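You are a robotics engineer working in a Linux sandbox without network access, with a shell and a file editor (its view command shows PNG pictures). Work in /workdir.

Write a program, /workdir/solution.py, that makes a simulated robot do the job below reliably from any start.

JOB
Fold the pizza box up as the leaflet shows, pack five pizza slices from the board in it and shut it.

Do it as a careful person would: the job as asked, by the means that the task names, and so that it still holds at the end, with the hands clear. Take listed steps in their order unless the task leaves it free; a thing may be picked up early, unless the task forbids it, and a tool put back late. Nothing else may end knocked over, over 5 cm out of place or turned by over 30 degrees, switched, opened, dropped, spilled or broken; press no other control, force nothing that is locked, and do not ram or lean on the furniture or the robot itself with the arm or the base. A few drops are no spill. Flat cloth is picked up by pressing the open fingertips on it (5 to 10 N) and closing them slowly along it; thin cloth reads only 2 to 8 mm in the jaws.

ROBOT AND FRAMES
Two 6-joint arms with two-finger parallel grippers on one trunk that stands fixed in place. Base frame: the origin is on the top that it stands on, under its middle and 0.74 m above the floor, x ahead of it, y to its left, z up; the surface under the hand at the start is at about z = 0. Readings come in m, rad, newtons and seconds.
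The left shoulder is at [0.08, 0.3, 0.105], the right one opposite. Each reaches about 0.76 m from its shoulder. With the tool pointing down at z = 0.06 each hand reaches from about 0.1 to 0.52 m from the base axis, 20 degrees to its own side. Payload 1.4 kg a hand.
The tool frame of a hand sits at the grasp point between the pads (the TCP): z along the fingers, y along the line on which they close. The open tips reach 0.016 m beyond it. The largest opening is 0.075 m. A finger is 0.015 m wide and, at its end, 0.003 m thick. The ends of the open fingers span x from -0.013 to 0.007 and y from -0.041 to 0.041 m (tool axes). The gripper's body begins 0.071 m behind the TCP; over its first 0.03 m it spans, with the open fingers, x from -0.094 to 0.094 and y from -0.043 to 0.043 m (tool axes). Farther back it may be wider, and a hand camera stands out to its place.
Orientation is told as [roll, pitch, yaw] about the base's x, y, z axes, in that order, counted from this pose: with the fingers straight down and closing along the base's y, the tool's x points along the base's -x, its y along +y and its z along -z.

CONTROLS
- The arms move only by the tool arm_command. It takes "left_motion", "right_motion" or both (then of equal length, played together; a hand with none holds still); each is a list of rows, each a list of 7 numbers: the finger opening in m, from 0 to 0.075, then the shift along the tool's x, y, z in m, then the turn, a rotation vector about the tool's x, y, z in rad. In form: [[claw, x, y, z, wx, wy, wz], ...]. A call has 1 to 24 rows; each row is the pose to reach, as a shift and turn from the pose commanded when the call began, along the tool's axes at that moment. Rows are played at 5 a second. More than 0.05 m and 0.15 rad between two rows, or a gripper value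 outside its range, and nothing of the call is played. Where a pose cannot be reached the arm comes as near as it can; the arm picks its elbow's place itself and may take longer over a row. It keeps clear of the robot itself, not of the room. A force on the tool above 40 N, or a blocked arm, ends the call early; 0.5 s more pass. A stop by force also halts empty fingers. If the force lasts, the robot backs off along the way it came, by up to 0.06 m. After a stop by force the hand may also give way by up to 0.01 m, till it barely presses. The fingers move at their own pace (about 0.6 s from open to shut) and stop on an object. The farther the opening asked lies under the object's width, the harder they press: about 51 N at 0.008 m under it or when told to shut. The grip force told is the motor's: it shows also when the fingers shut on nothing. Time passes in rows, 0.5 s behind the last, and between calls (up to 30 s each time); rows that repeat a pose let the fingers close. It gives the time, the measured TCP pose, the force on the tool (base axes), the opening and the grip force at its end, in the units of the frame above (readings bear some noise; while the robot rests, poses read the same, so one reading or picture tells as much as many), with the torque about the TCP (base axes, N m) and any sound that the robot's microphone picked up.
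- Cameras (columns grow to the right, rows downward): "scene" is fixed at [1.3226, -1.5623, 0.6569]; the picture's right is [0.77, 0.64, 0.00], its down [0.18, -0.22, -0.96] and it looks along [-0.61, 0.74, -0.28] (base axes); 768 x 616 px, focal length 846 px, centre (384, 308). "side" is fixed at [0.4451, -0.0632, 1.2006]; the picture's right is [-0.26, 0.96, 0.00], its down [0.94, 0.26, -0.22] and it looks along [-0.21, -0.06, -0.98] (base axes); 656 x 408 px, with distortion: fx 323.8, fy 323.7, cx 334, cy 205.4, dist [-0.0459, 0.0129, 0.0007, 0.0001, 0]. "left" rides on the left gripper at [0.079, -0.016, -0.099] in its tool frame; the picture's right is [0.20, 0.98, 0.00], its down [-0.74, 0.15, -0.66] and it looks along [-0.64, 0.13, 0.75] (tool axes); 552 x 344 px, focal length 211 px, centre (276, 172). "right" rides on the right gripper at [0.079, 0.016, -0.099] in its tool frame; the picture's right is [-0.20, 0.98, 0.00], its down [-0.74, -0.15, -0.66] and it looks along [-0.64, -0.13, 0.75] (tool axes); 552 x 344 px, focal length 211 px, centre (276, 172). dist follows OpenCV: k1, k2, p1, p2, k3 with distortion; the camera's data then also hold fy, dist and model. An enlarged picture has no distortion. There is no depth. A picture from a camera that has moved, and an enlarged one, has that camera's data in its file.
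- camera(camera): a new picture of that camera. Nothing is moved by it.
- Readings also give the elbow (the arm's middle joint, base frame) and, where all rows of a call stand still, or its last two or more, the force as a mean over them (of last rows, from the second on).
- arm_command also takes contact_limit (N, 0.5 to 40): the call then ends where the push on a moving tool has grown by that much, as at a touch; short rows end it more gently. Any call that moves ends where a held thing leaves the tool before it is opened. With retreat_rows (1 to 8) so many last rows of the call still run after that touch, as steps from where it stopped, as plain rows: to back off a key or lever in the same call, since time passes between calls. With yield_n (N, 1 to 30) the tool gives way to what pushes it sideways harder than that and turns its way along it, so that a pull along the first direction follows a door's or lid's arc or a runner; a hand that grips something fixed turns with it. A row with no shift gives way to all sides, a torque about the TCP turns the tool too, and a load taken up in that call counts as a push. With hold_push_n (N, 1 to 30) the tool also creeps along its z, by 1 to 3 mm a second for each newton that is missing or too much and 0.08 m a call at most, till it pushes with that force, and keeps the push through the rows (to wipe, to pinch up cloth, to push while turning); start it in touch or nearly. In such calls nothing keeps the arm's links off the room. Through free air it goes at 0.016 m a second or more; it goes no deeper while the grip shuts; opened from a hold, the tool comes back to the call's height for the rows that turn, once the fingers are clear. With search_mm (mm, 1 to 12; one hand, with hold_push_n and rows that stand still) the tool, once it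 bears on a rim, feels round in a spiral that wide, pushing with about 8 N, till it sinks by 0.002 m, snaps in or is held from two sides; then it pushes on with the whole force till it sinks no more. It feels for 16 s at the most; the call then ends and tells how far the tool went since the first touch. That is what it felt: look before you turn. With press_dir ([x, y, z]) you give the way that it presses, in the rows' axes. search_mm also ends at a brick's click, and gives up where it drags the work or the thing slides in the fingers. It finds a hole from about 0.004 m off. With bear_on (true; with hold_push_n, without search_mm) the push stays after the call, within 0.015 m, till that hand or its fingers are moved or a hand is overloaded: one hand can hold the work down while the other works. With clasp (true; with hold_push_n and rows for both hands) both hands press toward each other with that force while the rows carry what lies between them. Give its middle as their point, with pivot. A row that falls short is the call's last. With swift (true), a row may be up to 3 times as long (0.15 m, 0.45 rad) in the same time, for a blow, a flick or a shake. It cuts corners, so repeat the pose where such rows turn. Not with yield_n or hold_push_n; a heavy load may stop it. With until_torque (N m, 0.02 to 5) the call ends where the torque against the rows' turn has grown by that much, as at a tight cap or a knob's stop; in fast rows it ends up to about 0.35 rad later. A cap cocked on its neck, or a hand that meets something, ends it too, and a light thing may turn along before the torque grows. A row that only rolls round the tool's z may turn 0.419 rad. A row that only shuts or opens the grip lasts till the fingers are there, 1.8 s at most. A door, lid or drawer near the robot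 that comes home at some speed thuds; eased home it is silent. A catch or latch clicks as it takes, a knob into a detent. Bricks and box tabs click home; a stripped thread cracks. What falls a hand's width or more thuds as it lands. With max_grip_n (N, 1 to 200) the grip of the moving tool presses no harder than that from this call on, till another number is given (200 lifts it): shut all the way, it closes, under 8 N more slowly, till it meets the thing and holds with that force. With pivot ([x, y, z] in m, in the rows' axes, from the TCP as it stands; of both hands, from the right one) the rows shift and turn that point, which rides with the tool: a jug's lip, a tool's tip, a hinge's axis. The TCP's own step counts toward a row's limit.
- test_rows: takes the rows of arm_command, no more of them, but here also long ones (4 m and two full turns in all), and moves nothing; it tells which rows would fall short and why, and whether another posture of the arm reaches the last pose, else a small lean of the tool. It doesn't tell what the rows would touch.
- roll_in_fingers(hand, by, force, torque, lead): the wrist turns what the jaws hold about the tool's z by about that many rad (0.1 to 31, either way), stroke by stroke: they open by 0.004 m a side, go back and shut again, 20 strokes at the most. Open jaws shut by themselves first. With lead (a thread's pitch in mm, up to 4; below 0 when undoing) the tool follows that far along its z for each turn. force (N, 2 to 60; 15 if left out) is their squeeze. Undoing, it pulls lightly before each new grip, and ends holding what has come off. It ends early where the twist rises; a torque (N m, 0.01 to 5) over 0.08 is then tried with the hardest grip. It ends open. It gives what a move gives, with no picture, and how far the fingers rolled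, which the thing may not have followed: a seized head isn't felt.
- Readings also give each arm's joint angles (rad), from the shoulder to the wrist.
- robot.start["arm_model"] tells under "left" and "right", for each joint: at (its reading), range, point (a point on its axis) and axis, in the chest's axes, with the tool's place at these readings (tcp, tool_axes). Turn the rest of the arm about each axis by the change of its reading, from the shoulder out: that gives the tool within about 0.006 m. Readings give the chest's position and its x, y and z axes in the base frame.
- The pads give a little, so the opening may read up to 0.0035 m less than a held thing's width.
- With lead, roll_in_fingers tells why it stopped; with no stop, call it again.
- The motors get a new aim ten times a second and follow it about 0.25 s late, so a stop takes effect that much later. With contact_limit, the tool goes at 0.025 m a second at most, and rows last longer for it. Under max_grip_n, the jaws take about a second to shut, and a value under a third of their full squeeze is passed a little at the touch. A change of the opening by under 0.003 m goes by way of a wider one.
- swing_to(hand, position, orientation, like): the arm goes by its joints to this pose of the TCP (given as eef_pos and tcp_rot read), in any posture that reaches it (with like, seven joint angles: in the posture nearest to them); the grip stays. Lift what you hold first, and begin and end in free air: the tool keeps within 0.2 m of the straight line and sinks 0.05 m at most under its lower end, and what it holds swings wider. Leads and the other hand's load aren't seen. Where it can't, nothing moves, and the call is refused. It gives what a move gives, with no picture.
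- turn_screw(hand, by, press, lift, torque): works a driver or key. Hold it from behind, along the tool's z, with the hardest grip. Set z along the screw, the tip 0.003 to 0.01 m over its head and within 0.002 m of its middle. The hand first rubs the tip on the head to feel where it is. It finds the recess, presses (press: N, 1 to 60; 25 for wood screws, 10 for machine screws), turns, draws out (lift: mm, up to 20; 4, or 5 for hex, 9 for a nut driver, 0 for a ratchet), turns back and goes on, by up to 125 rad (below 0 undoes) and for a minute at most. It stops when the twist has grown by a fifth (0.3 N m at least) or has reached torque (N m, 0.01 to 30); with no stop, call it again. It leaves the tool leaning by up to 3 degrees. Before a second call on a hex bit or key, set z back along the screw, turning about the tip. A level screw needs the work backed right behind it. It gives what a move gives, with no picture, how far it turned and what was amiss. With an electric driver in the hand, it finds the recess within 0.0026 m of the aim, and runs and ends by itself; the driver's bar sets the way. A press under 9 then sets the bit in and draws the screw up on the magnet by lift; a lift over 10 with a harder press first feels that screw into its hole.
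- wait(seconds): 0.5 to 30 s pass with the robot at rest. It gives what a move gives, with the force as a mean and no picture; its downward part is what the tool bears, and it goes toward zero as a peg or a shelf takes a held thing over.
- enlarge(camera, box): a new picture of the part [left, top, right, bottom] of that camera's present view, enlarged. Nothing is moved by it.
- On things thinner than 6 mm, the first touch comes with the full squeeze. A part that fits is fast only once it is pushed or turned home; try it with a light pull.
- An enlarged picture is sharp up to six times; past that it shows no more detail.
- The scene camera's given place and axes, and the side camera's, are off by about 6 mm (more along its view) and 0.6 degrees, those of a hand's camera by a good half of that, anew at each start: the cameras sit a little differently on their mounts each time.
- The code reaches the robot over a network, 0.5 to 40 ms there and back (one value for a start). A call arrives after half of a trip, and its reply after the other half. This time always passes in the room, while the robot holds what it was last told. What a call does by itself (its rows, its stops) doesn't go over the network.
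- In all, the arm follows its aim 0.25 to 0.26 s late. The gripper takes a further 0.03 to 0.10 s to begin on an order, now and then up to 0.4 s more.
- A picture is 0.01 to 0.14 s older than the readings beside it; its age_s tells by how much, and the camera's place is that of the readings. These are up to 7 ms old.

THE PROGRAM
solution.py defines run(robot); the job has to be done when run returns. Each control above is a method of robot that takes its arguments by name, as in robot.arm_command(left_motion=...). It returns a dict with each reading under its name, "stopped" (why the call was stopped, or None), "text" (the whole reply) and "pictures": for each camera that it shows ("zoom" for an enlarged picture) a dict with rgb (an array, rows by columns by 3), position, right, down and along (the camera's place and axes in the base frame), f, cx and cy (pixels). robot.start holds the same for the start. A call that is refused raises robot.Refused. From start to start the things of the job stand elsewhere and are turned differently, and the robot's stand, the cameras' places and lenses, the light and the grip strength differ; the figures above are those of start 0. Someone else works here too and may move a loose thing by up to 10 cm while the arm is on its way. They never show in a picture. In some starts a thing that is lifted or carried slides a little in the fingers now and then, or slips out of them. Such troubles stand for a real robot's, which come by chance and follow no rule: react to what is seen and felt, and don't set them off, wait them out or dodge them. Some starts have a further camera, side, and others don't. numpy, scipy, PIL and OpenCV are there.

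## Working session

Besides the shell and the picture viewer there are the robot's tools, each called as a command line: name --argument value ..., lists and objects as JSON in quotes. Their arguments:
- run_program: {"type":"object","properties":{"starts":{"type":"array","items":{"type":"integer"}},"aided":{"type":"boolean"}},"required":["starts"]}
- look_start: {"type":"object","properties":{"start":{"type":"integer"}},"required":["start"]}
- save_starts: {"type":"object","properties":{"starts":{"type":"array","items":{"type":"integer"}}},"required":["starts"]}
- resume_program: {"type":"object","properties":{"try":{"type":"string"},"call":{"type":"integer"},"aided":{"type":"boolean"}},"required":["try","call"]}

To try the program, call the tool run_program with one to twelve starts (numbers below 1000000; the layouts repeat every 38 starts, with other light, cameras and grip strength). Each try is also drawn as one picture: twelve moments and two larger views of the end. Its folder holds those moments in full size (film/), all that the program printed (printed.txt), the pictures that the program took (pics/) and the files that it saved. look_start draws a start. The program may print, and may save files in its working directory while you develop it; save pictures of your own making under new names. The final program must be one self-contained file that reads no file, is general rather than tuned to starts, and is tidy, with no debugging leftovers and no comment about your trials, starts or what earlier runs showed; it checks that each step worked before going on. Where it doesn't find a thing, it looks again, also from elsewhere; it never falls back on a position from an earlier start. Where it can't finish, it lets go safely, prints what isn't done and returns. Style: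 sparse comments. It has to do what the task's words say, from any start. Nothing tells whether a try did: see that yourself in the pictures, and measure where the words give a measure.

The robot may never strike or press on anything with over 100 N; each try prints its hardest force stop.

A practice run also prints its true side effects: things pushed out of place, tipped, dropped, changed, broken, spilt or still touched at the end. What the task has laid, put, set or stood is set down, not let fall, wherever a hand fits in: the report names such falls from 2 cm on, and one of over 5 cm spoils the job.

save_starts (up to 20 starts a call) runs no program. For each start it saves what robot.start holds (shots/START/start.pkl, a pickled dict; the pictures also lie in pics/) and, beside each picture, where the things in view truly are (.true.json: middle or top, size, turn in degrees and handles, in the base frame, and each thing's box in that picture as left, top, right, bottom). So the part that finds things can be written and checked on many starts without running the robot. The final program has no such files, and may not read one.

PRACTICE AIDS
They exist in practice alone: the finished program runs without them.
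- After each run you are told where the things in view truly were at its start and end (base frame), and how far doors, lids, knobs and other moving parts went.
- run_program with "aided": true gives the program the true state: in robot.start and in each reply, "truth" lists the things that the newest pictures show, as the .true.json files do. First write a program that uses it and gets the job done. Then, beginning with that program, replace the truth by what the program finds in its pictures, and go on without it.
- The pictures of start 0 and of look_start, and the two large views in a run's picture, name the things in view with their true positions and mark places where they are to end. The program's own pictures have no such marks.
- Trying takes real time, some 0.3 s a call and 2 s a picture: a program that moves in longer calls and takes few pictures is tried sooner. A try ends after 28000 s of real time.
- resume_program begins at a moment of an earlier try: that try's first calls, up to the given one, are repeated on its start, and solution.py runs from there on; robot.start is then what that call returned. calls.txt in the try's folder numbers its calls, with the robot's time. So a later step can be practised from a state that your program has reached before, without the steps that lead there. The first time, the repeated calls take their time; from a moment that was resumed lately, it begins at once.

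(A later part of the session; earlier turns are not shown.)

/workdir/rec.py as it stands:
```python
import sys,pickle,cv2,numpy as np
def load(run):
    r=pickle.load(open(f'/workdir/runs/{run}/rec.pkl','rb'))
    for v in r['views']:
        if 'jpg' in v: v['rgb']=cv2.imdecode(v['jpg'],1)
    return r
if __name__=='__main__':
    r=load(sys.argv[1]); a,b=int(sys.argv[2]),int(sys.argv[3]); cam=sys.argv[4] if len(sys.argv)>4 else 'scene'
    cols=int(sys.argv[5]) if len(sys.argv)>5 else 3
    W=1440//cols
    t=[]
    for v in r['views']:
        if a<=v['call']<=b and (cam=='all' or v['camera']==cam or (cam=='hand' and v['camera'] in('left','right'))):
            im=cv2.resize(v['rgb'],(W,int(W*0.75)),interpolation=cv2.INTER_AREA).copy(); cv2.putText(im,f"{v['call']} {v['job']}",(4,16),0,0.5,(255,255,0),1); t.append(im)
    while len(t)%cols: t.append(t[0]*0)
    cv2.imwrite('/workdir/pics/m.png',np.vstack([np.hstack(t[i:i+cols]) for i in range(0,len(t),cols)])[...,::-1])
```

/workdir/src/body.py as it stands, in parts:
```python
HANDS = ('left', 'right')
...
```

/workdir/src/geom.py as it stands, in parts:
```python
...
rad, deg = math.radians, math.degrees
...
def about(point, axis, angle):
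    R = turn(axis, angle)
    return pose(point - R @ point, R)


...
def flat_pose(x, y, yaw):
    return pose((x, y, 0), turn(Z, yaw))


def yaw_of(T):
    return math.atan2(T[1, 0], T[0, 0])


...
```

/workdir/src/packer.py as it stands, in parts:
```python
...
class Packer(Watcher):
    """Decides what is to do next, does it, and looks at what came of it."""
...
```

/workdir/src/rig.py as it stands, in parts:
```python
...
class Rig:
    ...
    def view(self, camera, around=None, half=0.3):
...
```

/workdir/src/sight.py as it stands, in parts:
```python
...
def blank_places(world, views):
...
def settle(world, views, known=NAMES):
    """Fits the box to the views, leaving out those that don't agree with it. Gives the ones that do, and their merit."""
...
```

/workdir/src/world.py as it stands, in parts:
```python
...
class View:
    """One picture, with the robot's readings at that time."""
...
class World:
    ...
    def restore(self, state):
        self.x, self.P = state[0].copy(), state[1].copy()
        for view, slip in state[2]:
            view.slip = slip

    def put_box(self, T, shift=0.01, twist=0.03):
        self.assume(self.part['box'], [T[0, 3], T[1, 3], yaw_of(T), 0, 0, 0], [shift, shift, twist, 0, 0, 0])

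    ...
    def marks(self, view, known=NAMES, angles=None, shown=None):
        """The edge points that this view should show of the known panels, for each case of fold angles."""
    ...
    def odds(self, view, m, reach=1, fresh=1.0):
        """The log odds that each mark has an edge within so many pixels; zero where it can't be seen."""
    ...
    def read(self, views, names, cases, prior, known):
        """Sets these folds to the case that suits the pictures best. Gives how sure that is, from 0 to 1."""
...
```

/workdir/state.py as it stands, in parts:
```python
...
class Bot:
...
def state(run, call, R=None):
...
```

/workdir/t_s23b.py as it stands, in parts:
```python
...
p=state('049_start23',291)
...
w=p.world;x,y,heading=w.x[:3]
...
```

View /workdir/runs/054_start158/film.png

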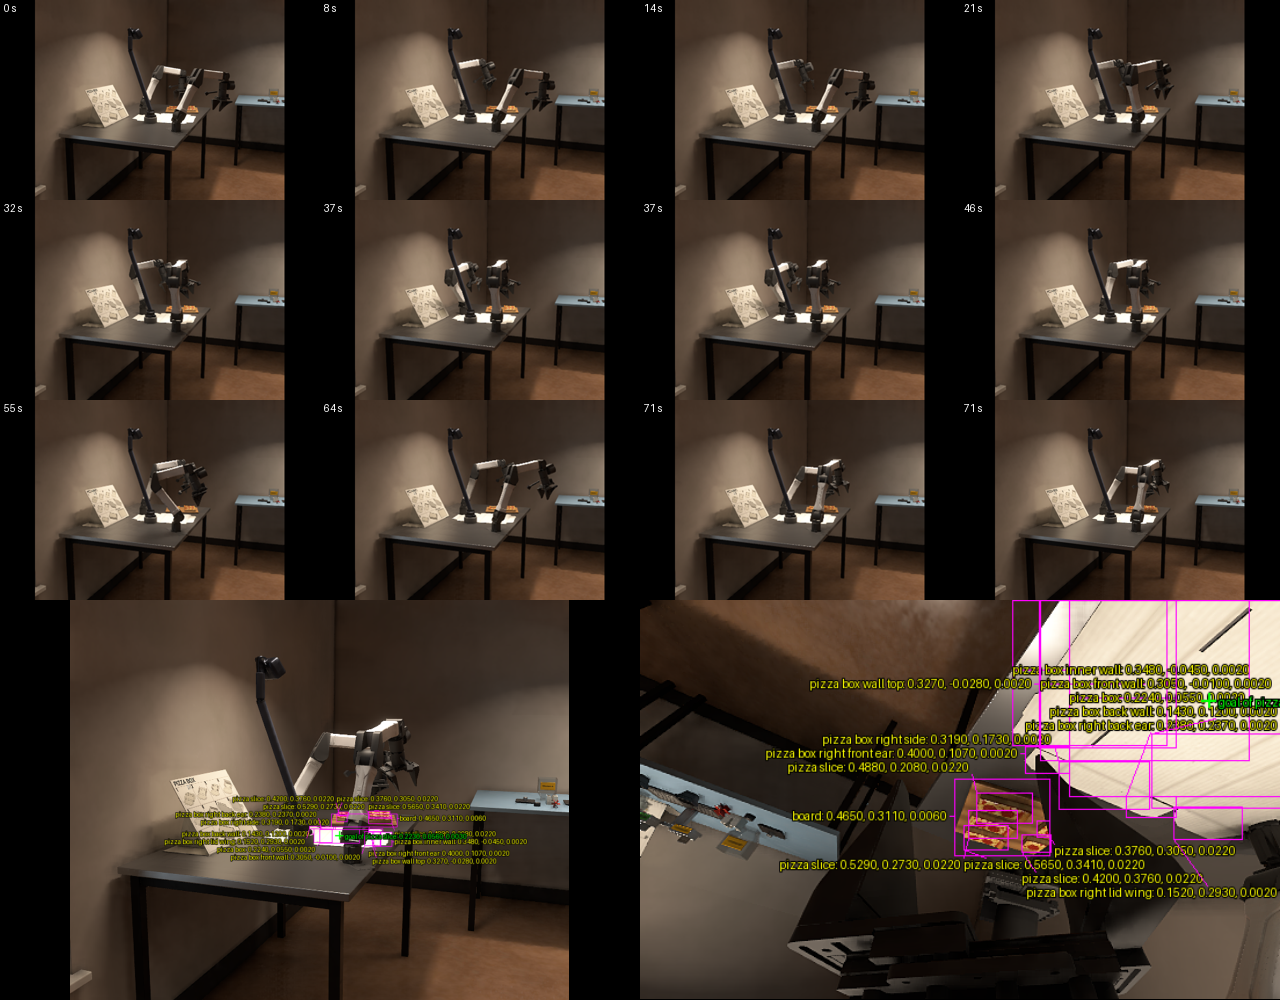

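```bash
cd /workdir && cat state.py; ls runs/054_start158; grep -n -i "slice\|berth" runs/054_start172/log.txt | tail -22; sed -n 80,200p src/dev.py
```

```text
"""Rebuilds the packer's state at a recorded view."""
import pickle, sys, time
for f in 'geom kin card body world space rig ops site plan jobs sight packer'.split():
    exec(compile(open(f'/workdir/src/{f}.py').read(), f'src/{f}.py', 'exec'))
np.set_printoptions(suppress=True, precision=1, linewidth=200)
class Bot:
    class Refused(Exception): pass
def state(run, call, R=None):
    R = R or pickle.load(open(f'/workdir/runs/{run}/rec.pkl', 'rb'))
    v = [v for v in R['views'] if v['call'] <= call][-1]
    b = Bot(); b.start = R['start']
    p = Packer(b)
    p.world.x, p.world.P = v['x'].copy(), v['P'].copy()
    vars(p.site).update(v['site']); p.packed = v['packed']
    p.now = v['reply']
    for h in HANDS: p.rebase(h, p.width(h))
    p.latched = locked(p.world.folds()); p.R, p.v = R, v
    return p
calls.txt
film
film.png
log.txt
pics
printed.txt
rec.pkl
solution.py
277:# ('pack0', 'slice') left cost 0.7 call 380 t=662 cpu 81
283:# ('pack1', 'slice') left cost 0.4 call 394 t=692 cpu 82
289:# ('pack2', 'slice') left cost 0.4 call 407 t=720 cpu 82
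295:# ('pack3', 'slice') left cost 0.7 call 420 t=747 cpu 83
301:# ('pack4', 'slice') left cost 1.1 call 433 t=774 cpu 84

def show(g, h, tag=''):
    b = TRUTH['box']
    T = g.tool(h); B = g.world.box()
    w = g.now[h + '_width']
    e = np.degrees(rotvec(T[:3, :3] @ g.aim[h].T[:3, :3].T))
    ang = ' '.join(f"{k}={v:.0f}" for k, v in sorted(TRUTH['folds'].items()) if abs(v - SHOWN.get(k, 0)) > 1.5)
    SHOWN.update({k: v for k, v in TRUTH['folds'].items() if abs(v - SHOWN.get(k, 0)) > 1.5})
    box = f" box={ints(vec(*b['centre']) * 1000)} {b['yaw'] - 90:.0f} t{b['tilt']}" if b else ''
    log(f"{tag} {h[0]} tip={ints(apply(inv(B) @ T, (0, 0, TIP)) * 1000)} w={w * 1000:.0f} e={ints(e)} F={ints(g.now[h + '_force'])} g={g.now[h + '_gripper_force']:.0f}" + (box if box != SHOWN.get('box') else '') + ' ' + ang)
    SHOWN['box'] = box


@hook(Rig, 'view')
def _(old, self, camera, around=None, half=0.3):
    v = old(self, camera, around, half)
    VIEWS.append(dict(camera=camera, jpg=cv2.imencode('.jpg', v.rgb, [cv2.IMWRITE_JPEG_QUALITY, 96, cv2.IMWRITE_JPEG_SAMPLING_FACTOR, cv2.IMWRITE_JPEG_SAMPLING_FACTOR_444])[1], f=v.f, centre=v.centre, told=v.told, call=COUNT[0], job=getattr(self, 'job_name', ('survey', '')),
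                      reply={k: a for k, a in self.now.items() if k not in ('pictures', 'text')}, x=self.world.x.copy(), P=self.world.P.copy(),
                      truth=pickle.loads(pickle.dumps(TRUTH)), site=dict(vars(self.site)), packed=self.packed))
    return v


@hook(Hands, 'play')
def _(old, self, hand, move, box, vigour):
    old(self, hand, move, box, vigour)
    if isinstance(move, Until):
        return
    show(self, other(hand) if move.aside else hand, ' ')
    if self.job_name[0] in SNAP:
        self.view('scene', box[:3, 3] + 0.04 * Z, 0.25)


@hook(Hands, 'take_hold')
def _(old, self, hand, *a):
    old(self, hand, *a)
    show(self, hand, '  hold')


@hook(Packer, 'attempt')
def _(old, self, job, hand, way, *a):
    self.job_name = job.name
    log(f'# {job.name} {hand} cost {way.cost:.1f} call {COUNT[0]} t={self.now["time"]:.0f} cpu {time.process_time():.0f}')
    old(self, job, hand, way, *a)


@hook(Packer, 'move_box')
def _(old, self, jobs, ready):
    self.job_name = ('drag', 'box')
    log(f'# {self.job_name} for {ready[0].name} call {COUNT[0]} t={self.now["time"]:.0f} cpu {time.process_time():.0f}')
    old(self, jobs, ready)


_snag = Snag.__init__
Snag.__init__ = lambda self, *a: (log('SNAG', *a), _snag(self, *a))[1]
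_study = study


def study(w, views, likely, doubtful, wide=False):
    sure = _study(w, views, likely, doubtful, wide)
    log('   study', ''.join(v.camera[:2] for v in views), 'LOST' if sure is None else ' '.join(f'{n[0]}:{deg(w.fold(n[0])):.0f}/{s:.2f}' for n, s in sure.items()))
    return sure


@hook(Watcher, 'look')
def _(old, self, hand, likely, doubtful):
    FRESH.clear()
    old(self, hand, likely, doubtful)
    w, a = self.world, self.angles()
    ang = ' '.join(f"{k}={v:.0f}" for k, v in sorted(a.items()) if abs(v - SHOWN.get('e' + k, 0)) > 2.5)
    SHOWN.update({'e' + k: v for k, v in a.items() if abs(v - SHOWN.get('e' + k, 0)) > 2.5})
    bad = ' '.join(f"{k}:{a[k]:.0f}~{TRUTH['folds'][k]:.0f}" for k in sorted(FRESH) if abs(a[k] - TRUTH['folds'][k]) > (15 if k in ('rim', 'inner') else 6))
    log('   look', ints(w.x[:3] * [1e3, 1e3, 57.3]), box_error(w), '->', ang, 'WRONG ' + bad if bad else '')


_best_of, MERITS = best_of, []


def best_of(*a):
    out = _best_of(*a)
    MERITS.append(round(out[1]))
    return out


@hook(Watcher, 'sees_lid')
def _(old, self, *a):
    shut = old(self, *a)
    log('   sees_shut', shut, MERITS[-2:], 'lid', ints([deg(self.world.fold(n)) for n in ('back', 'lid')]), 'true', [round(TRUTH['folds'].get(n, 0)) for n in ('back', 'lid', 'flap')], box_error(self.world))
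    return shut


@hook(Watcher, 'follow_box')
def _(old, self):
    B = self.world.box()
    old(self)
    D = inv(B) @ self.world.box()
    log('   follow', MERITS[-1], 'moved', ints([*D[:2, 3] * 1e3, deg(yaw_of(D))]), 'lid', ints([deg(self.world.fold(n)) for n in ('back', 'lid', 'flap')]), box_error(self.world))


@hook(Watcher, 'check_box')
def _(old, self, hand):
    x, n = self.world.x.copy(), COUNT[0]
    box = old(self, hand)
    log('   check', COUNT[0] - n, 'moved', ints((self.world.x - x)[:3] * [1e3, 1e3, 57.3]), box_error(self.world))
    return box


@hook(Watcher, 'find_pizza')
def _(old, self, *a):
    n = COUNT[0]
    count = old(self, *a)
    b = TRUTH['board']
    log('   pizza', len(self.site.slices), 'calls', COUNT[0] - n, 'board', ints(self.site.board[:2, 3] * 1e3), b and 'err ' + ints((self.site.board[:2, 3] - b['centre'][:2]) * 1e3), [round(T[2, 3] * 1e3) for T in self.site.slices])
    return count


@hook(Watcher, 'slices_in_box')
def _(old, self, view):
    found = old(self, view)
    B = inv(self.world.box())
    log('   in box', [ints([*(B @ T)[:2, 3] * 1e3, deg(yaw_of(B @ T)) % 180]) for _, T in found],
        [ints([*apply(inv(true_box()), t['centre']) * 1e3, (t['yaw'] - TRUTH['box']['yaw'] + 90) % 180]) for t in TRUTH['slices']
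```

```bash
cd /workdir && cat src/world.py
```

```text
def nudge(x):
    return pose(x[:3], turn(x[3:6], 1.0))


def read_pose(reply, hand):
    return pose(reply[hand + '_eef_pos'], Rotation.from_euler('xyz', reply[hand + '_tcp_rot']).as_matrix() @ DOWN)


def read_joints(reply, hand):
    return np.array(reply[hand + '_joint angles'])[[0, 1, 3, 4, 5, 6]]


def weight_torques(chain, q):
    F = chain.frames(q)
    p = [apply(T, a) for T, a in zip(F, chain.point)]
    tool = F[-1] @ chain.home
    loads = [(1, 1.3, (p[1] + p[2]) / 2), (2, 0.9, (p[2] + p[3]) / 2), (3, 0.45, p[4]),
             (4, 0.4, apply(tool, (-0.044, 0, -0.16))), (5, 0.6, apply(tool, (-0.035, 0, -0.085)))]
    tau = np.zeros(6)
    for j in range(1, 6):
        arm = sum(m * (c - p[j]) for link, m, c in loads if link >= j)
        a = F[j][:3, :3] @ chain.axis[j]
        tau[j] = 9.81 * (arm[0] * a[1] - arm[1] * a[0])
    return tau


class View:
    """One picture, with the robot's readings at that time."""

    def __init__(self, camera, picture, reply):
        self.camera, self.reply = camera, reply
        self.rgb = picture['rgb']
        self.f, self.centre = picture['f'], vec(picture['cx'], picture['cy']) - 0.5
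        if 'dist' in picture:
            K = np.array([[self.f, 0, self.centre[0]], [0, picture.get('fy', self.f), self.centre[1]], [0, 0, 1]])
            K2 = K.copy()
            K2[1, 1] = self.f
            self.rgb = cv2.undistort(self.rgb, K, np.array(picture['dist'], float), None, K2)
        u, _, vt = np.linalg.svd(np.column_stack([picture['right'], picture['down'], picture['along']]))
        self.told = pose(picture['position'], u @ vt)
        self.log = np.log(self.rgb.astype(np.float32) + 12)
        self.gray, self.warm = self.log.mean(2), self.log[..., 0] - self.log[..., 2]
        self.size = vec(*self.gray.shape[::-1])
        self.slip = np.zeros(6)
        self.hidden = None

    def gradient(self):
        return np.dstack(np.gradient(cv2.GaussianBlur(self.gray, (0, 0), 0.8))[::-1])

    def project(self, eye, points):
        q = (points - eye[:3, 3]) @ eye[:3, :3]
        return q[..., :2] / np.maximum(q[..., 2:], 1e-3) * self.f + self.centre, q[..., 2]

    def within(self, uv, margin=0):
        return ((uv > margin) & (uv < self.size - 1 - margin)).all(-1)

    def sample(self, image, uv, outside=np.nan):
        uv = np.clip(uv, -1e4, 1e4).astype(np.float32)
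        return np.concatenate([cv2.remap(image, part, None, cv2.INTER_LINEAR, borderValue=(outside,) * 4)
                               for part in np.array_split(uv, 1 + len(uv) // 30000)])


class World:
    """A running estimate of the box's place and folds, and of the errors of the arms and cameras."""

    ARM = [0.005] * 3 + [0.015] * 3 + [0.015] * 3 + [0.05] * 3 + [0.002, 0.003, 0.006, 0.004] + [0.004] * 2
    LENS = [0.003] * 3 + [0.005] * 3
    FIXED = [0.01] * 3 + [0.012] * 3
    SLIP = vec(0.0005, 0.0005, 0.0005, 0.002, 0.002, 0.002)

    def __init__(self, start):
        self.chain = {h: Chain(start, h) for h in HANDS}
        parts = {'box': [0.0] * 6, 'folds': [0.0] * len(FOLDS), 'scene': self.FIXED, 'side': self.FIXED}
        for h in HANDS:
            parts[h + ' arm'], parts[h] = self.ARM, self.LENS
        ends = np.cumsum([len(p) for p in parts.values()])
        self.part = {k: np.arange(e - len(p), e) for (k, p), e in zip(parts.items(), ends)}
        self.x = np.zeros(ends[-1])
        self.P = np.diag(np.concatenate(list(parts.values())) ** 2)

    def box(self, x=None):
        b = (self.x if x is None else x)[self.part['box']]
        return flat_pose(b[0], b[1], b[2]) @ nudge([0, 0, b[3], b[4], b[5], 0])

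    def folds(self, x=None):
        return dict(zip(FOLDS, (self.x if x is None else x)[self.part['folds']]))

    def fold(self, name):
        return self.x[self.index(name)]

    def index(self, name):
        return self.part['folds'][FOLDS.index(name)]

    def assume(self, i, value, spread):
        self.x[i] = value
        self.P[i, :] = self.P[:, i] = 0
        self.P[i, i] = np.square(spread)

    def state(self, views=()):
        return self.x.copy(), self.P.copy(), [(view, view.slip) for view in views]

    def restore(self, state):
        self.x, self.P = state[0].copy(), state[1].copy()
        for view, slip in state[2]:
            view.slip = slip

    def put_box(self, T, shift=0.01, twist=0.03):
        self.assume(self.part['box'], [T[0, 3], T[1, 3], yaw_of(T), 0, 0, 0], [shift, shift, twist, 0, 0, 0])

    def bend(self, degrees, spread):
        for name, angle in degrees.items():
            self.assume(self.index(name), rad(angle), spread)

    def latch(self):
        for name, angle in LOCKED.items():
            self.assume(self.index(name), rad(angle), 0.05 if name in ('rim', 'inner') else 0.008)

    def loosen(self, shift, twist):
        i = self.part['box'][:3]
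        self.P[i, i] += np.square([shift, shift, twist])

    def joint_error(self, hand, tau, x):
        e = x[self.part[hand + ' arm']]
        d = e[6:12].copy()
        d[1:5] += e[12:16] * (tau[1:5] - (6, 3.5, 0, 0))
        d[3:5] += e[16:18] * np.tanh(tau[3:5] / 0.05)
        return d

    def tool(self, hand, reply, x=None, tau=None):
        """Where the tool truly is at these readings."""
        x = self.x if x is None else x
        chain, q = self.chain[hand], read_joints(reply, hand)
        tau = weight_torques(chain, q) if tau is None else tau
        true = nudge(x[self.part[hand + ' arm']]) @ chain.forward(q + self.joint_error(hand, tau, x))
        return true @ inv(chain.forward(q)) @ read_pose(reply, hand)

    def felt(self, hand, reply, spot, height, spread):
        """Takes in that this spot of the tool bears on something of known height."""
        z = apply(self.tool(hand, reply), spot)[2]
        J = np.zeros(len(self.x))
        for i in self.part[hand + ' arm']:
            x = self.x.copy()
            x[i] += 1e-5
            J[i] = (apply(self.tool(hand, reply, x), spot)[2] - z) / 1e-5
        gain = self.P @ J / (J @ self.P @ J + spread ** 2)
        self.x = self.x + gain * (height - z)
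        self.P = self.P - np.outer(gain, J @ self.P)

    def motor_joints(self, hand, Ts):
        """The joint readings at which the tool truly is at these poses."""
        chain = self.chain[hand]
        q = chain.joints(inv(nudge(self.x[self.part[hand + ' arm']])) @ np.asarray(Ts))[0]
        return np.array([a - self.joint_error(hand, weight_torques(chain, a), self.x) for a in q])

    def reach(self, hand, Ts):
        """The posture at each of these true poses, and the room that the arm has there."""
        error = self.joint_error(hand, vec(0, 6, 3.5, 0, 0, 0), self.x)
        q, room = self.chain[hand].joints(Ts, error)
        return q + error, room

    def eye(self, view, x=None, slip=None):
        x = self.x if x is None else x
        slip = view.slip if slip is None else slip
        error = nudge(x[self.part[view.camera]])
        if view.camera not in HANDS:
            return view.told @ error @ nudge(slip * 0.2)
        mount = inv(read_pose(view.reply, view.camera)) @ view.told
        return self.tool(view.camera, view.reply, x) @ nudge(slip) @ mount @ error

    def robot_mask(self, view):
        if view.hidden is None:
            view.hidden = self.draw_robot(view)
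        return view.hidden

    def draw_robot(self, view):
        eye = self.eye(view)
        hulls = [capsule_hull(*c) for c in POST]
        for h in HANDS:
            tool = self.tool(h, view.reply)
            pieces = finger_pieces(view.reply[h + '_width']) + [RAIL]
            capsules = arm_capsules(self.chain[h], read_joints(view.reply, h))
            if h == view.camera:
                capsules = capsules[:3]
            else:
                pieces += [MOTOR, MOUNT]
            hulls += [apply(tool, p) for p in pieces] + [capsule_hull(*c) for c in capsules]
        mask = np.zeros(view.gray.shape, np.uint8)
        for points in hulls:
            depth = (points - eye[:3, 3]) @ eye[:3, 2] - 0.02
            front, behind = np.nonzero(depth > 0)[0], np.nonzero(depth <= 0)[0]
            if not len(front):
                continue
            cuts = [points[i] + (points[j] - points[i]) * depth[i] / (depth[i] - depth[j]) for i in front for j in behind]
            uv = view.project(eye, np.array(list(points[front]) + cuts))[0]
            cv2.fillConvexPoly(mask, cv2.convexHull(np.clip(uv, -2e4, 2e4).astype(np.int32)), 1)
        return cv2.dilate(mask, np.ones((7, 7), np.uint8)).astype(np.float32)

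    def frames(self, x=None, angles=None):
        folds = self.folds(x) if angles is None else dict(zip(FOLDS, angles.T))
        return self.box(x) @ np.stack(np.broadcast_arrays(*panel_frames(folds).values()), -3)

    def marks(self, view, known=NAMES, angles=None, shown=None):
        """The edge points that this view should show of the known panels, for each case of fold angles."""
        angles = self.x[self.part['folds']][None] if angles is None else angles
        eye, frames = self.eye(view), self.frames(angles=angles)
        local = np.einsum('cpji,cpj->cpi', frames[..., :3, :3], eye[:3, 3] - frames[..., :3, 3])
        solid = np.isin(NAMES, known) & ~np.isin(NAMES, enclosed(self.folds()))
        shown = solid[MARK_PANEL] & solid[MARK_FOLD + 1] & (True if shown is None else shown)
        case, index = np.nonzero(np.tile(shown, (len(angles), 1)))
        panel, fold = MARK_PANEL[index], MARK_FOLD[index]
        upper, angle, cut = local[case, panel, 2] > THICK / 2, angles[case, fold], fold < 0
        ridge, valley = (~cut & upper & (panel == fold + 1) & bent for bent in (angle < 0.2, (angle > 0.6) & (angle < 2)))
        inset = valley * THICK / 2 * np.tan(np.minimum(angle, 2) / 2)
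        place = np.column_stack([MARK_XY[index] - MARK_NORMAL[index] * inset[:, None], upper * THICK])
        ray = local[case, panel] - place
        ray /= np.linalg.norm(ray, axis=1, keepdims=True)
        T = frames[case, panel]
        points = np.einsum('nij,nj->ni', T[:, :3, :3], place) + T[:, :3, 3]
        uv, depth = view.project(eye, points)
        facing = (ray[:, :2] * MARK_NORMAL[index]).sum(1)
        keep = (cut | ridge | valley | (~upper & (angle > 0.9))) & (depth > 0.03) & view.within(uv, -20)
        keep &= (np.abs(ray[:, 2]) > 0.1) | (cut & (facing > 0.3))
        for i in np.nonzero(solid)[0]:
            k = np.nonzero(keep & (panel != i))[0]
            p = np.einsum('nji,nj->ni', frames[case[k], i, :3, :3], points[k] - frames[case[k], i, :3, 3])
            a, b = p[:, 2] - THICK / 2, local[case[k], i, 2] - THICK / 2
            through = np.nonzero(a * b < 0)[0]
            s = (a[through] / (a - b)[through])[:, None]
            keep[k[through[inside(PANELS[NAMES[i]]['outline'], p[through, :2] * (1 - s) + local[case[k[through]], i, :2] * s)]]] = False
        index, points, uv, T = index[keep], points[keep], uv[keep], T[keep]
        out = np.einsum('nij,nj->ni', T[:, :3, :2], MARK_NORMAL[index])
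        along = view.project(eye, points + 0.001 * np.cross(T[:, :3, 2], out))[0] - uv
        scale = np.linalg.norm(along, axis=1) + 1e-9
        normal = along[:, ::-1] * (1, -1) / scale[:, None]
        width = ((view.project(eye, points + 0.001 * out)[0] - uv) * normal).sum(1)
        band = facing[keep] * THICK * view.f / depth[keep]
        far = view.project(eye, points + T[:, :3, 2] * (THICK - 2 * place[keep, 2:]))[0] - uv
        normal *= np.sign(np.where(band > 0.5, (far * normal).sum(1), width))[:, None]
        return dict(case=case[keep], index=index, place=place[keep], uv=uv, normal=normal, width=np.abs(width),
                    weight=np.minimum(1, scale), ridge=ridge[keep], cut=cut[keep], band=band)

    def evidence(self, view, m, reach):
        """How much each place across each mark looks like that edge, in half pixels; and where it can't be seen."""
        pad = 24
        steps = np.arange(-2 * reach - pad, 2 * reach + pad + 1) / 2
        line = m['uv'][:, None] + m['normal'][:, None] * steps[:, None]
        along = m['normal'][:, None, ::-1] * (1, -1)
        profile = np.mean([view.sample(view.gray, line + k * along) for k in (-2, 0, 2)], 0)
        blind = ndimage.maximum_filter1d(np.isnan(profile) | (view.sample(self.robot_mask(view), line, 1) > 0), 7)
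        profile = np.nan_to_num(profile, nan=4.0)
        slope = 2 * ndimage.gaussian_filter1d(profile, 1.5, order=1)
        rising = np.where(m['cut'] & (m['band'] > 1), 0.0, np.where(m['cut'], 0.6, 0.8))[:, None]
        strength = np.maximum(np.tanh(-slope / 0.09), rising * np.tanh(slope / 0.09)) ** 2
        peak = np.abs(slope)
        for sigma, rows in ((2.5, m['width'] < 0.9), (4.5, (m['width'] >= 0.9) & (m['width'] < 1.6)), (7.0, m['width'] >= 1.6)):
            rows = rows & m['ridge']
            dip = ndimage.gaussian_filter1d(profile[rows] - profile[rows].mean(1, keepdims=True), sigma, order=2) * sigma ** 2
            even = np.abs(ndimage.gaussian_filter1d(profile[rows], sigma, order=1) * sigma) < 0.04
            strength[rows] = 0.5 * np.tanh(np.maximum(dip, 0) / 0.02) ** 2 * (dip < 0.07) * even
            peak[rows] = dip
        strength *= np.clip(0.3 + 10 * self.tan(view, m, line), 0.2, 1) ** (m['cut'] & (m['band'] > 1))[:, None]
        strength *= (peak >= np.roll(peak, 1, 1)) & (peak > np.roll(peak, -1, 1)) & ~blind
        return strength[:, pad:-pad], blind[:, pad:-pad]

    @staticmethod
    def tan(view, m, line):
        """How much warmer than its surroundings the strip is where each mark's cut face would show."""
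        near, face, far = (view.sample(view.warm, line + (m['normal'] * d[:, None])[:, None])
                           for d in (0 * m['band'] - 2.5, m['band'] / 2, m['band'] + 2.5))
        return np.nan_to_num(face - (near + far) / 2)

    def odds(self, view, m, reach=1, fresh=1.0):
        """The log odds that each mark has an edge within so many pixels; zero where it can't be seen."""
        if not len(m['uv']):
            return np.zeros(0)
        steps = np.arange(-reach, reach + 1)
        line = m['uv'][:, None] + m['normal'][:, None] * steps[:, None]
        g, n = view.sample(view.gradient, line), m['normal'][:, None]
        across, along = (g * n).sum(2), g[..., 0] * n[..., 1] - g[..., 1] * n[..., 0]
        edge = np.clip(1.7 * np.log(np.maximum(-across, 0.7 * across) / (np.abs(along) + 0.02) + 1e-3) - 1.1, -2, 2 * fresh)
        face = np.clip(40 * (self.tan(view, m, line) - 0.04), -1.5, 2)
        odds = np.where((m['cut'] & (m['band'] > 0.8))[:, None], 0.5 * edge + face, edge) - 0.5 * (steps / reach) ** 2 - 0.1 * reach
        seen = view.sample(self.robot_mask(view), line, 1).max(1) == 0
        return np.nan_to_num(odds.max(1)) * seen * m['weight'] * ~m['ridge']

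    def merit(self, view, known=NAMES):
        """Above zero if the view bears the estimate out."""
        m = self.marks(view, known)
        odds = self.odds(view, m)
        return (odds - 0.2 * np.abs(odds)).sum() - 8

    def agreement(self, views, known=NAMES):
        """For each panel, the summed log odds of its edges."""
        return sum(np.bincount(MARK_PANEL[m['index']], self.odds(view, m), len(NAMES)) for view in views for m in [self.marks(view, known)])

    def read(self, views, names, cases, prior, known):
        """Sets these folds to the case that suits the pictures best. Gives how sure that is, from 0 to 1."""
        angles = np.tile(self.x[self.part['folds']], (len(cases), 1))
        angles[:, [FOLDS.index(name) for name in names]] = cases
        moving = np.isin(MARK_PANEL, [NAMES.index(name) for name in branch(*names)]) & (MARK_FOLD != FOLDS.index(names[0]))
        thin = 1 if len(names) == 1 else 3
        score, panel = np.zeros(len(cases)), PANELS[names[0]]
        middle = panel['point'] + np.abs(panel['axis']) * np.r_[panel['outline'].mean(0), 0]
        hinge = apply(self.frames()[NAMES.index(panel['parent'])], [middle, middle + 0.01 * panel['axis']])
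        for view in views:
            m = self.marks(view, known, angles, moving & (np.arange(len(moving)) % thin == 0))
            (a, b), depth = view.project(self.eye(view), hinge)
            apart = np.abs((m['uv'] - a) @ unit((b - a)[::-1] * (1, -1))) / (0.003 * view.f / max(0.05, depth[0]) + thin)
            score += np.bincount(m['case'], self.odds(view, m, thin, np.clip(apart[:, None] - 0.7, 0, 1)), len(cases))
        belief = 0.35 * score + prior
        best = np.argmax(belief)
        belief = np.exp(belief - belief[best])
        near = np.abs(np.cumsum(cases - cases[best], 1)).max(1) < 0.1 * thin ** 0.5
        self.assume([self.index(name) for name in names], cases[best], 0.025 * thin)
        return belief[near].sum() / belief.sum() * np.clip(score[best] / 15, 0, 1)

    def slopes(self, view, m):
        """How far each mark moves across its edge per unit of each unknown, and of the view's own slip."""
        def pixels(frames, eye):
            T = frames[MARK_PANEL[m['index']]]
            points = np.einsum('nij,nj->ni', T[:, :3, :3], m['place']) + T[:, :3, 3]
            return (view.project(eye, points)[0] * m['normal']).sum(1)

        frames, eye = self.frames(), self.eye(view)
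        now = pixels(frames, eye)
        J = np.zeros((len(now), len(self.x) + 6))
        shape = np.r_[self.part['box'], self.part['folds']]
        for i in np.r_[shape, self.part[view.camera], self.part.get(view.camera + ' arm', [])].astype(int):
            if self.P[i, i] > 0:
                x = self.x.copy()
                x[i] += 1e-5
                J[:, i] = ((pixels(self.frames(x), eye) if i in shape else pixels(frames, self.eye(view, x))) - now) / 1e-5
        for i, d in enumerate(np.eye(6)):
            J[:, len(self.x) + i] = (pixels(frames, self.eye(view, slip=view.slip + 1e-5 * d)) - now) / 1e-5
        return J

    def fit(self, views, known=NAMES):
        """Moves the estimate to where the pictures show the card's edges. Gives the share of them found."""
        n, x0 = len(self.x), self.x.copy()
        value, basis = np.linalg.eigh(self.P)
        root = linalg.block_diag((basis * np.sqrt(np.maximum(value, 0)))[:, value > 1e-14], *[np.diag(self.SLIP)] * len(views))
        z = np.zeros(root.shape[1])
        rng = np.random.default_rng(0)
        for stage, (most, thin, least) in enumerate(((70, 3, 1.5), (12, 2, 0.5), (5, 1, 0.05))):
            shown = np.arange(len(MARK_XY)) % thin == 0
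            sets = [(k, v, m) for k, v in enumerate(views) for m in [self.marks(v, known, shown=shown)] if len(m['index']) > 2]
            if not sets:
                self.x = x0
                return 0.0
            rows = []
            for k, v, m in sets:
                J = self.slopes(v, m)
                rows.append(J[:, :n] @ root[:n] + J[:, n:] @ root[n + 6 * k:n + 6 * k + 6])
            A = np.vstack(rows)
            spread = np.percentile(np.linalg.norm(A, axis=1), 90)
            reach = int(np.clip(3 * spread, 5, most))
            strength, blind = (np.vstack(a) for a in zip(*[self.evidence(v, m, reach) for _, v, m in sets]))
            weight = thin * np.concatenate([m['weight'] for _, _, m in sets])
            power, vt = np.linalg.eigh(A.T @ A)
            vt = vt.T[power > least ** 2]
            tries = 1 if stage == 2 else int(np.clip(2 * reach, 8, 120))
            start = rng.normal(size=(tries, len(vt))) * min(0.9, reach / spread / 3)
            start[0] = 0
            step, H, found, at = self.climb(A @ vt.T, strength, weight, reach, vt @ z, start)
            z = z + vt.T @ step
            self.x = x0 + root[:n] @ z
            for k, v in enumerate(views):
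                v.slip = root[n + 6 * k:n + 6 * k + 6] @ z
        weight = weight * ~blind[np.arange(len(at)), at] * np.concatenate([~m['ridge'] for _, _, m in sets])
        share = (weight * found).sum() / (weight.sum() + 5)
        if share < 0.3:
            self.x = x0
            for v in views:
                v.slip = np.zeros(6)
        else:
            gain = root[:n] @ vt.T
            self.P = self.P - gain @ (np.eye(len(H)) - np.linalg.inv(H)) @ gain.T
        return share

    @staticmethod
    def climb(A, strength, weight, reach, z, steps):
        places = np.arange(-2 * reach, 2 * reach + 1) / 2
        rows, pairs = np.arange(len(A)), (A[:, :, None] * A[:, None]).reshape(len(A), -1).astype(np.float32)
        for blur in np.geomspace(max(1.2, reach / 5), 0.9 if reach < 8 else 1.5, 4):
            kernel = np.exp(-0.5 * (np.arange(-int(6 * blur), int(6 * blur) + 1) / 2 / blur) ** 2)
            mass, moment = (np.abs(cv2.filter2D(a, -1, kernel[None], borderType=0)) for a in (strength, strength * (places + reach)))
            moment -= reach * mass
            for _ in range(4):
                at = np.clip(np.round(2 * (steps @ A.T + reach)).astype(int), 0, len(places) - 1)
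                a = mass[rows, at]
                pull = weight * a / (a + 0.15) * 0.25 / blur ** 2
                H = (pull.astype(np.float32) @ pairs).reshape(len(steps), len(z), len(z)) + np.eye(len(z))
                steps = np.linalg.solve(H, ((pull * moment[rows, at] / (a + 1e-9)) @ A - z)[..., None])[..., 0]
            score = 0.5 * (weight * np.minimum(a, 1)).sum(1) - 0.5 * ((z + steps) ** 2).sum(1)
            order = np.argsort(-score)[:max(3, len(steps) // 2)]
            steps = steps[order]
        best = order[0]
        return steps[0], H[best], np.minimum(a[best], 1), at[best]
```

```bash
cd /workdir && sed -n 295,330p runs/054_start172/log.txt | cut -c1-260; cat > t_58.py <<'E'
exec(open('state.py').read())
run=sys.argv[1]
R=pickle.load(open(f'runs/{run}/rec.pkl','rb'))
def mk(v):
    rgb=cv2.imdecode(v['jpg'],1); T=v['told']
    return View(v['camera'],dict(rgb=rgb,f=v['f'],cx=v['centre'][0]+.5,cy=v['centre'][1]+.5,position=T[:3,3],right=T[:3,0],down=T[:3,1],along=T[:3,2]),v['reply'])
b=Bot(); b.start=R['start']; p=Packer(b); w=p.world
print(R['start'].keys())
views=[View(c,pic,p.now) for c,pic in R['start'].get('pictures',{}).items() if 'rgb' in pic]+[mk(v) for v in R['views']]
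tb=R['views'][0]['truth']['box']; TB=flat_pose(*tb['centre'][:2],rad(tb['yaw']-90)); print('true',tb['centre'],tb['yaw']-90)
for n in (14,len(views)):
    vs=views[:n]; before=w.state(vs)
    for T in list(blank_places(w,vs))+[TB]:
        for flip in (0,math.pi):
            U=T@about(-0.066*X,Z,flip)
            w.put_box(U,0.015,0.05)
            shown = sorted(vs, key=lambda view: -np.abs(w.odds(view, w.marks(view))).sum() * (1 + (view.camera not in HANDS)))
            print(n,U[:2,3]*1e3,round(deg(yaw_of(U))),[(v.camera,round(settle(w,[v])[1])) for v in shown[:8]],w.x[:3]*[1e3,1e3,57.3])
            w.restore(before)
E
python3 t_58.py 054_start158; python3 rec.py 054_start158 0 24 all 4
```

```text
# ('pack3', 'slice') left cost 0.7 call 420 t=747 cpu 83
   check 1 moved -0,0,0 err -8,1,-0
  l tip=-7,61,37 w=36 e=1,0,0 F=2,-3,0 g=3 
  l tip=-6,37,21 w=36 e=1,-0,-0 F=2,-4,-1 g=3 
  l tip=-2,43,79 w=48 e=-1,-1,-0 F=0,1,-1 g=0 
   in box ['-5,37,89', '-3,-15,93', '-2,-56,92'] ['-2,-93,13,90', '-1,-51,13,90', '-1,-10,13,90', '-3,38,13,89']
# ('pack4', 'slice') left cost 1.1 call 433 t=774 cpu 84
   check 2 moved 0,1,-0 err -8,2,-0
  l tip=-7,87,36 w=34 e=1,0,0 F=4,-5,-1 g=7 
  l tip=-6,80,20 w=34 e=1,0,-0 F=3,-4,-0 g=7 
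  l tip=-2,87,83 w=48 e=-1,-1,-0 F=-3,5,-2 g=0 
   in box ['-9,80,91', '-5,30,95', '-3,-56,95'] ['-2,-93,13,90', '-1,-51,13,90', '-1,-10,13,90', '-3,33,13,90', '-7,82,13,90']
# ('drag', 'box') for ('shut', 'lid') call 447 t=801 cpu 87
   to r  254,-20,-119
  hold r tip=76,-5,24 w=9 e=1,1,-0 F=0,0,1 g=38 
   study risc 
   look 250,-24,-119 err -10,2,0 -> wing+=91 
# ('shut', 'lid') left cost 0.5 call 454 t=820 cpu 92
  hold r tip=86,22,23 w=0 e=1,2,0 F=-2,-0,-1 g=42 box=260,-26,2 -119 t0 
   check 1 moved 1,-1,-0 err -9,1,0
  l tip=-255,23,42 w=75 e=1,-0,-0 F=0,1,1 g=0 
  l tip=9,22,169 w=75 e=0,0,-1 F=1,3,1 g=0 box=257,-30,2 -120 t0 lid=25
  l tip=52,20,133 w=75 e=1,0,-1 F=2,0,2 g=0 lid=55
  r tip=111,32,31 w=0 e=1,0,-2 F=1,0,1 g=43 
  l tip=37,26,85 w=0 e=1,1,0 F=1,-3,2 g=39 box=254,-35,2 -121 t0 back=90 lid=73
   follow 368 moved 9,-0,-2 lid 87,60,71 err -9,2,-0
  l tip=13,31,115 w=0 e=-0,0,0 F=0,-0,-1 g=39 box=255,-35,2 -121 t0 back=88 lid=59
  r tip=58,26,43 w=0 e=2,2,0 F=-2,-2,8 g=42 rim=82
  l tip=24,27,111 w=0 e=1,0,0 F=-2,3,-1 g=39 
  r tip=58,27,40 w=0 e=2,2,-1 F=-2,-0,5 g=42 flap=74 lid=61
  l tip=22,26,107 w=0 e=1,-0,0 F=6,6,13 g=39 box=254,-36,2 -121 t0 flap=66 inner=97 lid=68
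  r tip=60,27,39 w=0 e=2,3,-1 F=-2,-4,4 g=42 box=253,-36,2 -121 t0 flap=78
  l tip=36,26,76 w=0 e=1,0,-1 F=1,1,5 g=39 back=90 flap=114 lid=77
  r tip=59,28,42 w=0 e=1,2,-0 F=1,-0,5 g=42 back=86 lid=83
  l tip=36,26,64 w=0 e=2,-0,-0 F=1,2,6 g=39 flap=122 lid=87
  r tip=123,35,69 w=0 e=1,1,-2 F=1,1,-1 g=42 box=254,-37,2 -121 t0 flap=90
dict_keys(['stopped', 'text', 'time', 'left_eef_pos', 'left_tcp_rot', 'left_force', 'left_torque', 'left_width', 'left_gripper_force', 'left_joint angles', 'left_elbow', 'right_eef_pos', 'right_tcp_rot', 'right_force', 'right_torque', 'right_width', 'right_gripper_force', 'right_joint angles', 'right_elbow', 'chest position', 'chest axes', 'truth', 'pictures', 'arm_model'])
true [0.224, 0.055, 0.002] -39.0
14 [252.  52.] -40 [('side', 0), ('side', 0), ('side', 0), ('scene', 75), ('scene', 25), ('right', 70), ('left', 135), ('left', 130)] [218.6  54.6 -38.7]
14 [150.9 136.8] 140 [('side', 0), ('side', 0), ('side', 0), ('scene', 0), ('right', 0), ('scene', 0), ('left', 0), ('left', 0)] [150.9 136.8 140. ]
14 [148. 140.] 140 [('side', 0), ('side', 0), ('side', 0), ('scene', 0), ('scene', 0), ('right', 0), ('left', 0), ('left', 0)] [148. 140. 140.]
14 [249.1  55.2] -40 [('side', 0), ('side', 0), ('side', 0), ('scene', 75), ('scene', 25), ('right', 71), ('left', 135), ('left', 130)] [218.2  54.9 -38.7]
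14 [316.  52.] 48 [('side', 0), ('scene', 0), ('side', 0), ('side', 0), ('scene', 0), ('right', 0), ('left', 0), ('scene', 0)] [316.  52.  48.]
14 [227.7 -46.1] -132 [('side', 0), ('side', 0), ('scene', 0), ('scene', 0), ('side', 0), ('right', 0), ('left', 0), ('scene', 0)] [ 227.7  -46.1 -132. ]
14 [372. 140.] 48 [('side', 0), ('scene', 0), ('side', 0), ('side', 0), ('scene', 0), ('right', 0), ('left', 0), ('left', 0)] [372. 140.  48.]
14 [283.7  41.9] -132 [('side', 0), ('side', 0), ('scene', 0), ('side', 0), ('scene', 0), ('right', 0), ('left', 0), ('scene', 0)] [ 283.7   41.9 -132. ]
14 [236.  52.] -40 [('side', 0), ('scene', 75), ('side', 0), ('scene', 25), ('side', 0), ('right', 71), ('left', 135), ('scene', 0)] [218.4  53.9 -38.7]
14 [134.9 136.8] 140 [('side', 0), ('side', 0), ('scene', 0), ('side', 0), ('scene', 0), ('right', 0), ('left', 0), ('left', 0)] [134.9 136.8 140. ]
14 [292.  60.] 52 [('side', 0), ('scene', 0), ('side', 0), ('scene', 0), ('side', 0), ('right', 0), ('left', 0), ('scene', 0)] [292.  60.  52.]
14 [210.7 -44. ] -128 [('side', 0), ('side', 0), ('scene', 0), ('scene', 0), ('side', 0), ('right', 0), ('left', 0), ('scene', 0)] [ 210.7  -44.  -128. ]
14 [224.  55.] -39 [('side', 0), ('scene', 76), ('scene', 26), ('side', 0), ('right', 71), ('side', 0), ('left', 135), ('scene', 0)] [216.5  54.6 -38.7]
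14 [121.4 138.1] 141 [('side', 0), ('scene', 0), ('side', 0), ('side', 0), ('scene', 0), ('right', 0), ('left', 0), ('scene', 10)] [125.8 135.9 140.8]
24 [252.  52.] -40 [('side', 0), ('side', 0), ('side', 0), ('side', 0), ('scene', 81), ('scene', 75), ('side', 0), ('scene', 32)] [249.2  47.1 -39.4]
24 [150.9 136.8] 140 [('side', 0), ('side', 0), ('side', 0), ('side', 0), ('scene', 1), ('scene', 0), ('side', 0), ('scene', 1)] [148.1 133.8 138.8]
24 [316.  52.] 48 [('side', 0), ('side', 0), ('scene', 0), ('side', 0), ('scene', 0), ('side', 0), ('side', 0), ('scene', 0)] [316.  52.  48.]
24 [227.7 -46.1] -132 [('side', 0), ('side', 0), ('scene', 0), ('scene', 0), ('side', 0), ('scene', 0), ('scene', 0), ('side', 0)] [ 227.7  -46.1 -132. ]
24 [148. 140.] 140 [('side', 0), ('side', 0), ('side', 0), ('side', 0), ('scene', 0), ('scene', 0), ('side', 0), ('scene', 0)] [148. 140. 140.]
24 [249.1  55.2] -40 [('side', 0), ('side', 0), ('side', 0), ('side', 0), ('scene', 82), ('scene', 76), ('side', 0), ('scene', 33)] [246.7  49.  -39.3]
24 [236.  44.] -40 [('side', 0), ('side', 0), ('scene', 81), ('side', 0), ('scene', 76), ('scene', 32), ('side', 0), ('scene', 26)] [240.   46.7 -39.2]
24 [134.9 128.8] 140 [('side', 0), ('side', 0), ('side', 0), ('scene', 0), ('side', 0), ('scene', 0), ('scene', 0), ('scene', 0)] [134.9 128.8 140. ]
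24 [140. 140.] 140 [('side', 0), ('side', 0), ('side', 0), ('scene', 0), ('side', 0), ('scene', 0), ('scene', 0), ('side', 0)] [140. 140. 140.]
24 [241.1  55.2] -40 [('side', 0), ('side', 0), ('side', 0), ('scene', 81), ('scene', 75), ('side', 0), ('side', 0), ('scene', 32)] [241.3  50.5 -39.2]
24 [292.  60.] 52 [('side', 0), ('scene', 0), ('scene', 0), ('side', 0), ('scene', 0), ('side', 0), ('scene', 0), ('side', 0)] [292.  60.  52.]
24 [210.7 -44. ] -128 [('side', 0), ('side', 0), ('scene', 0), ('scene', 0), ('side', 0), ('scene', 0), ('scene', 0), ('side', 0)] [ 210.7  -44.  -128. ]
24 [224.  55.] -39 [('side', 0), ('side', 0), ('scene', 80), ('scene', 75), ('scene', 32), ('scene', 25), ('side', 0), ('right', 71)] [217.9  56.3 -38.7]
24 [121.4 138.1] 141 [('side', 0), ('side', 0), ('scene', 0), ('scene', 0), ('side', 0), ('side', 0), ('scene', 0), ('scene', 0)] [121.4 138.1 141. ]
```

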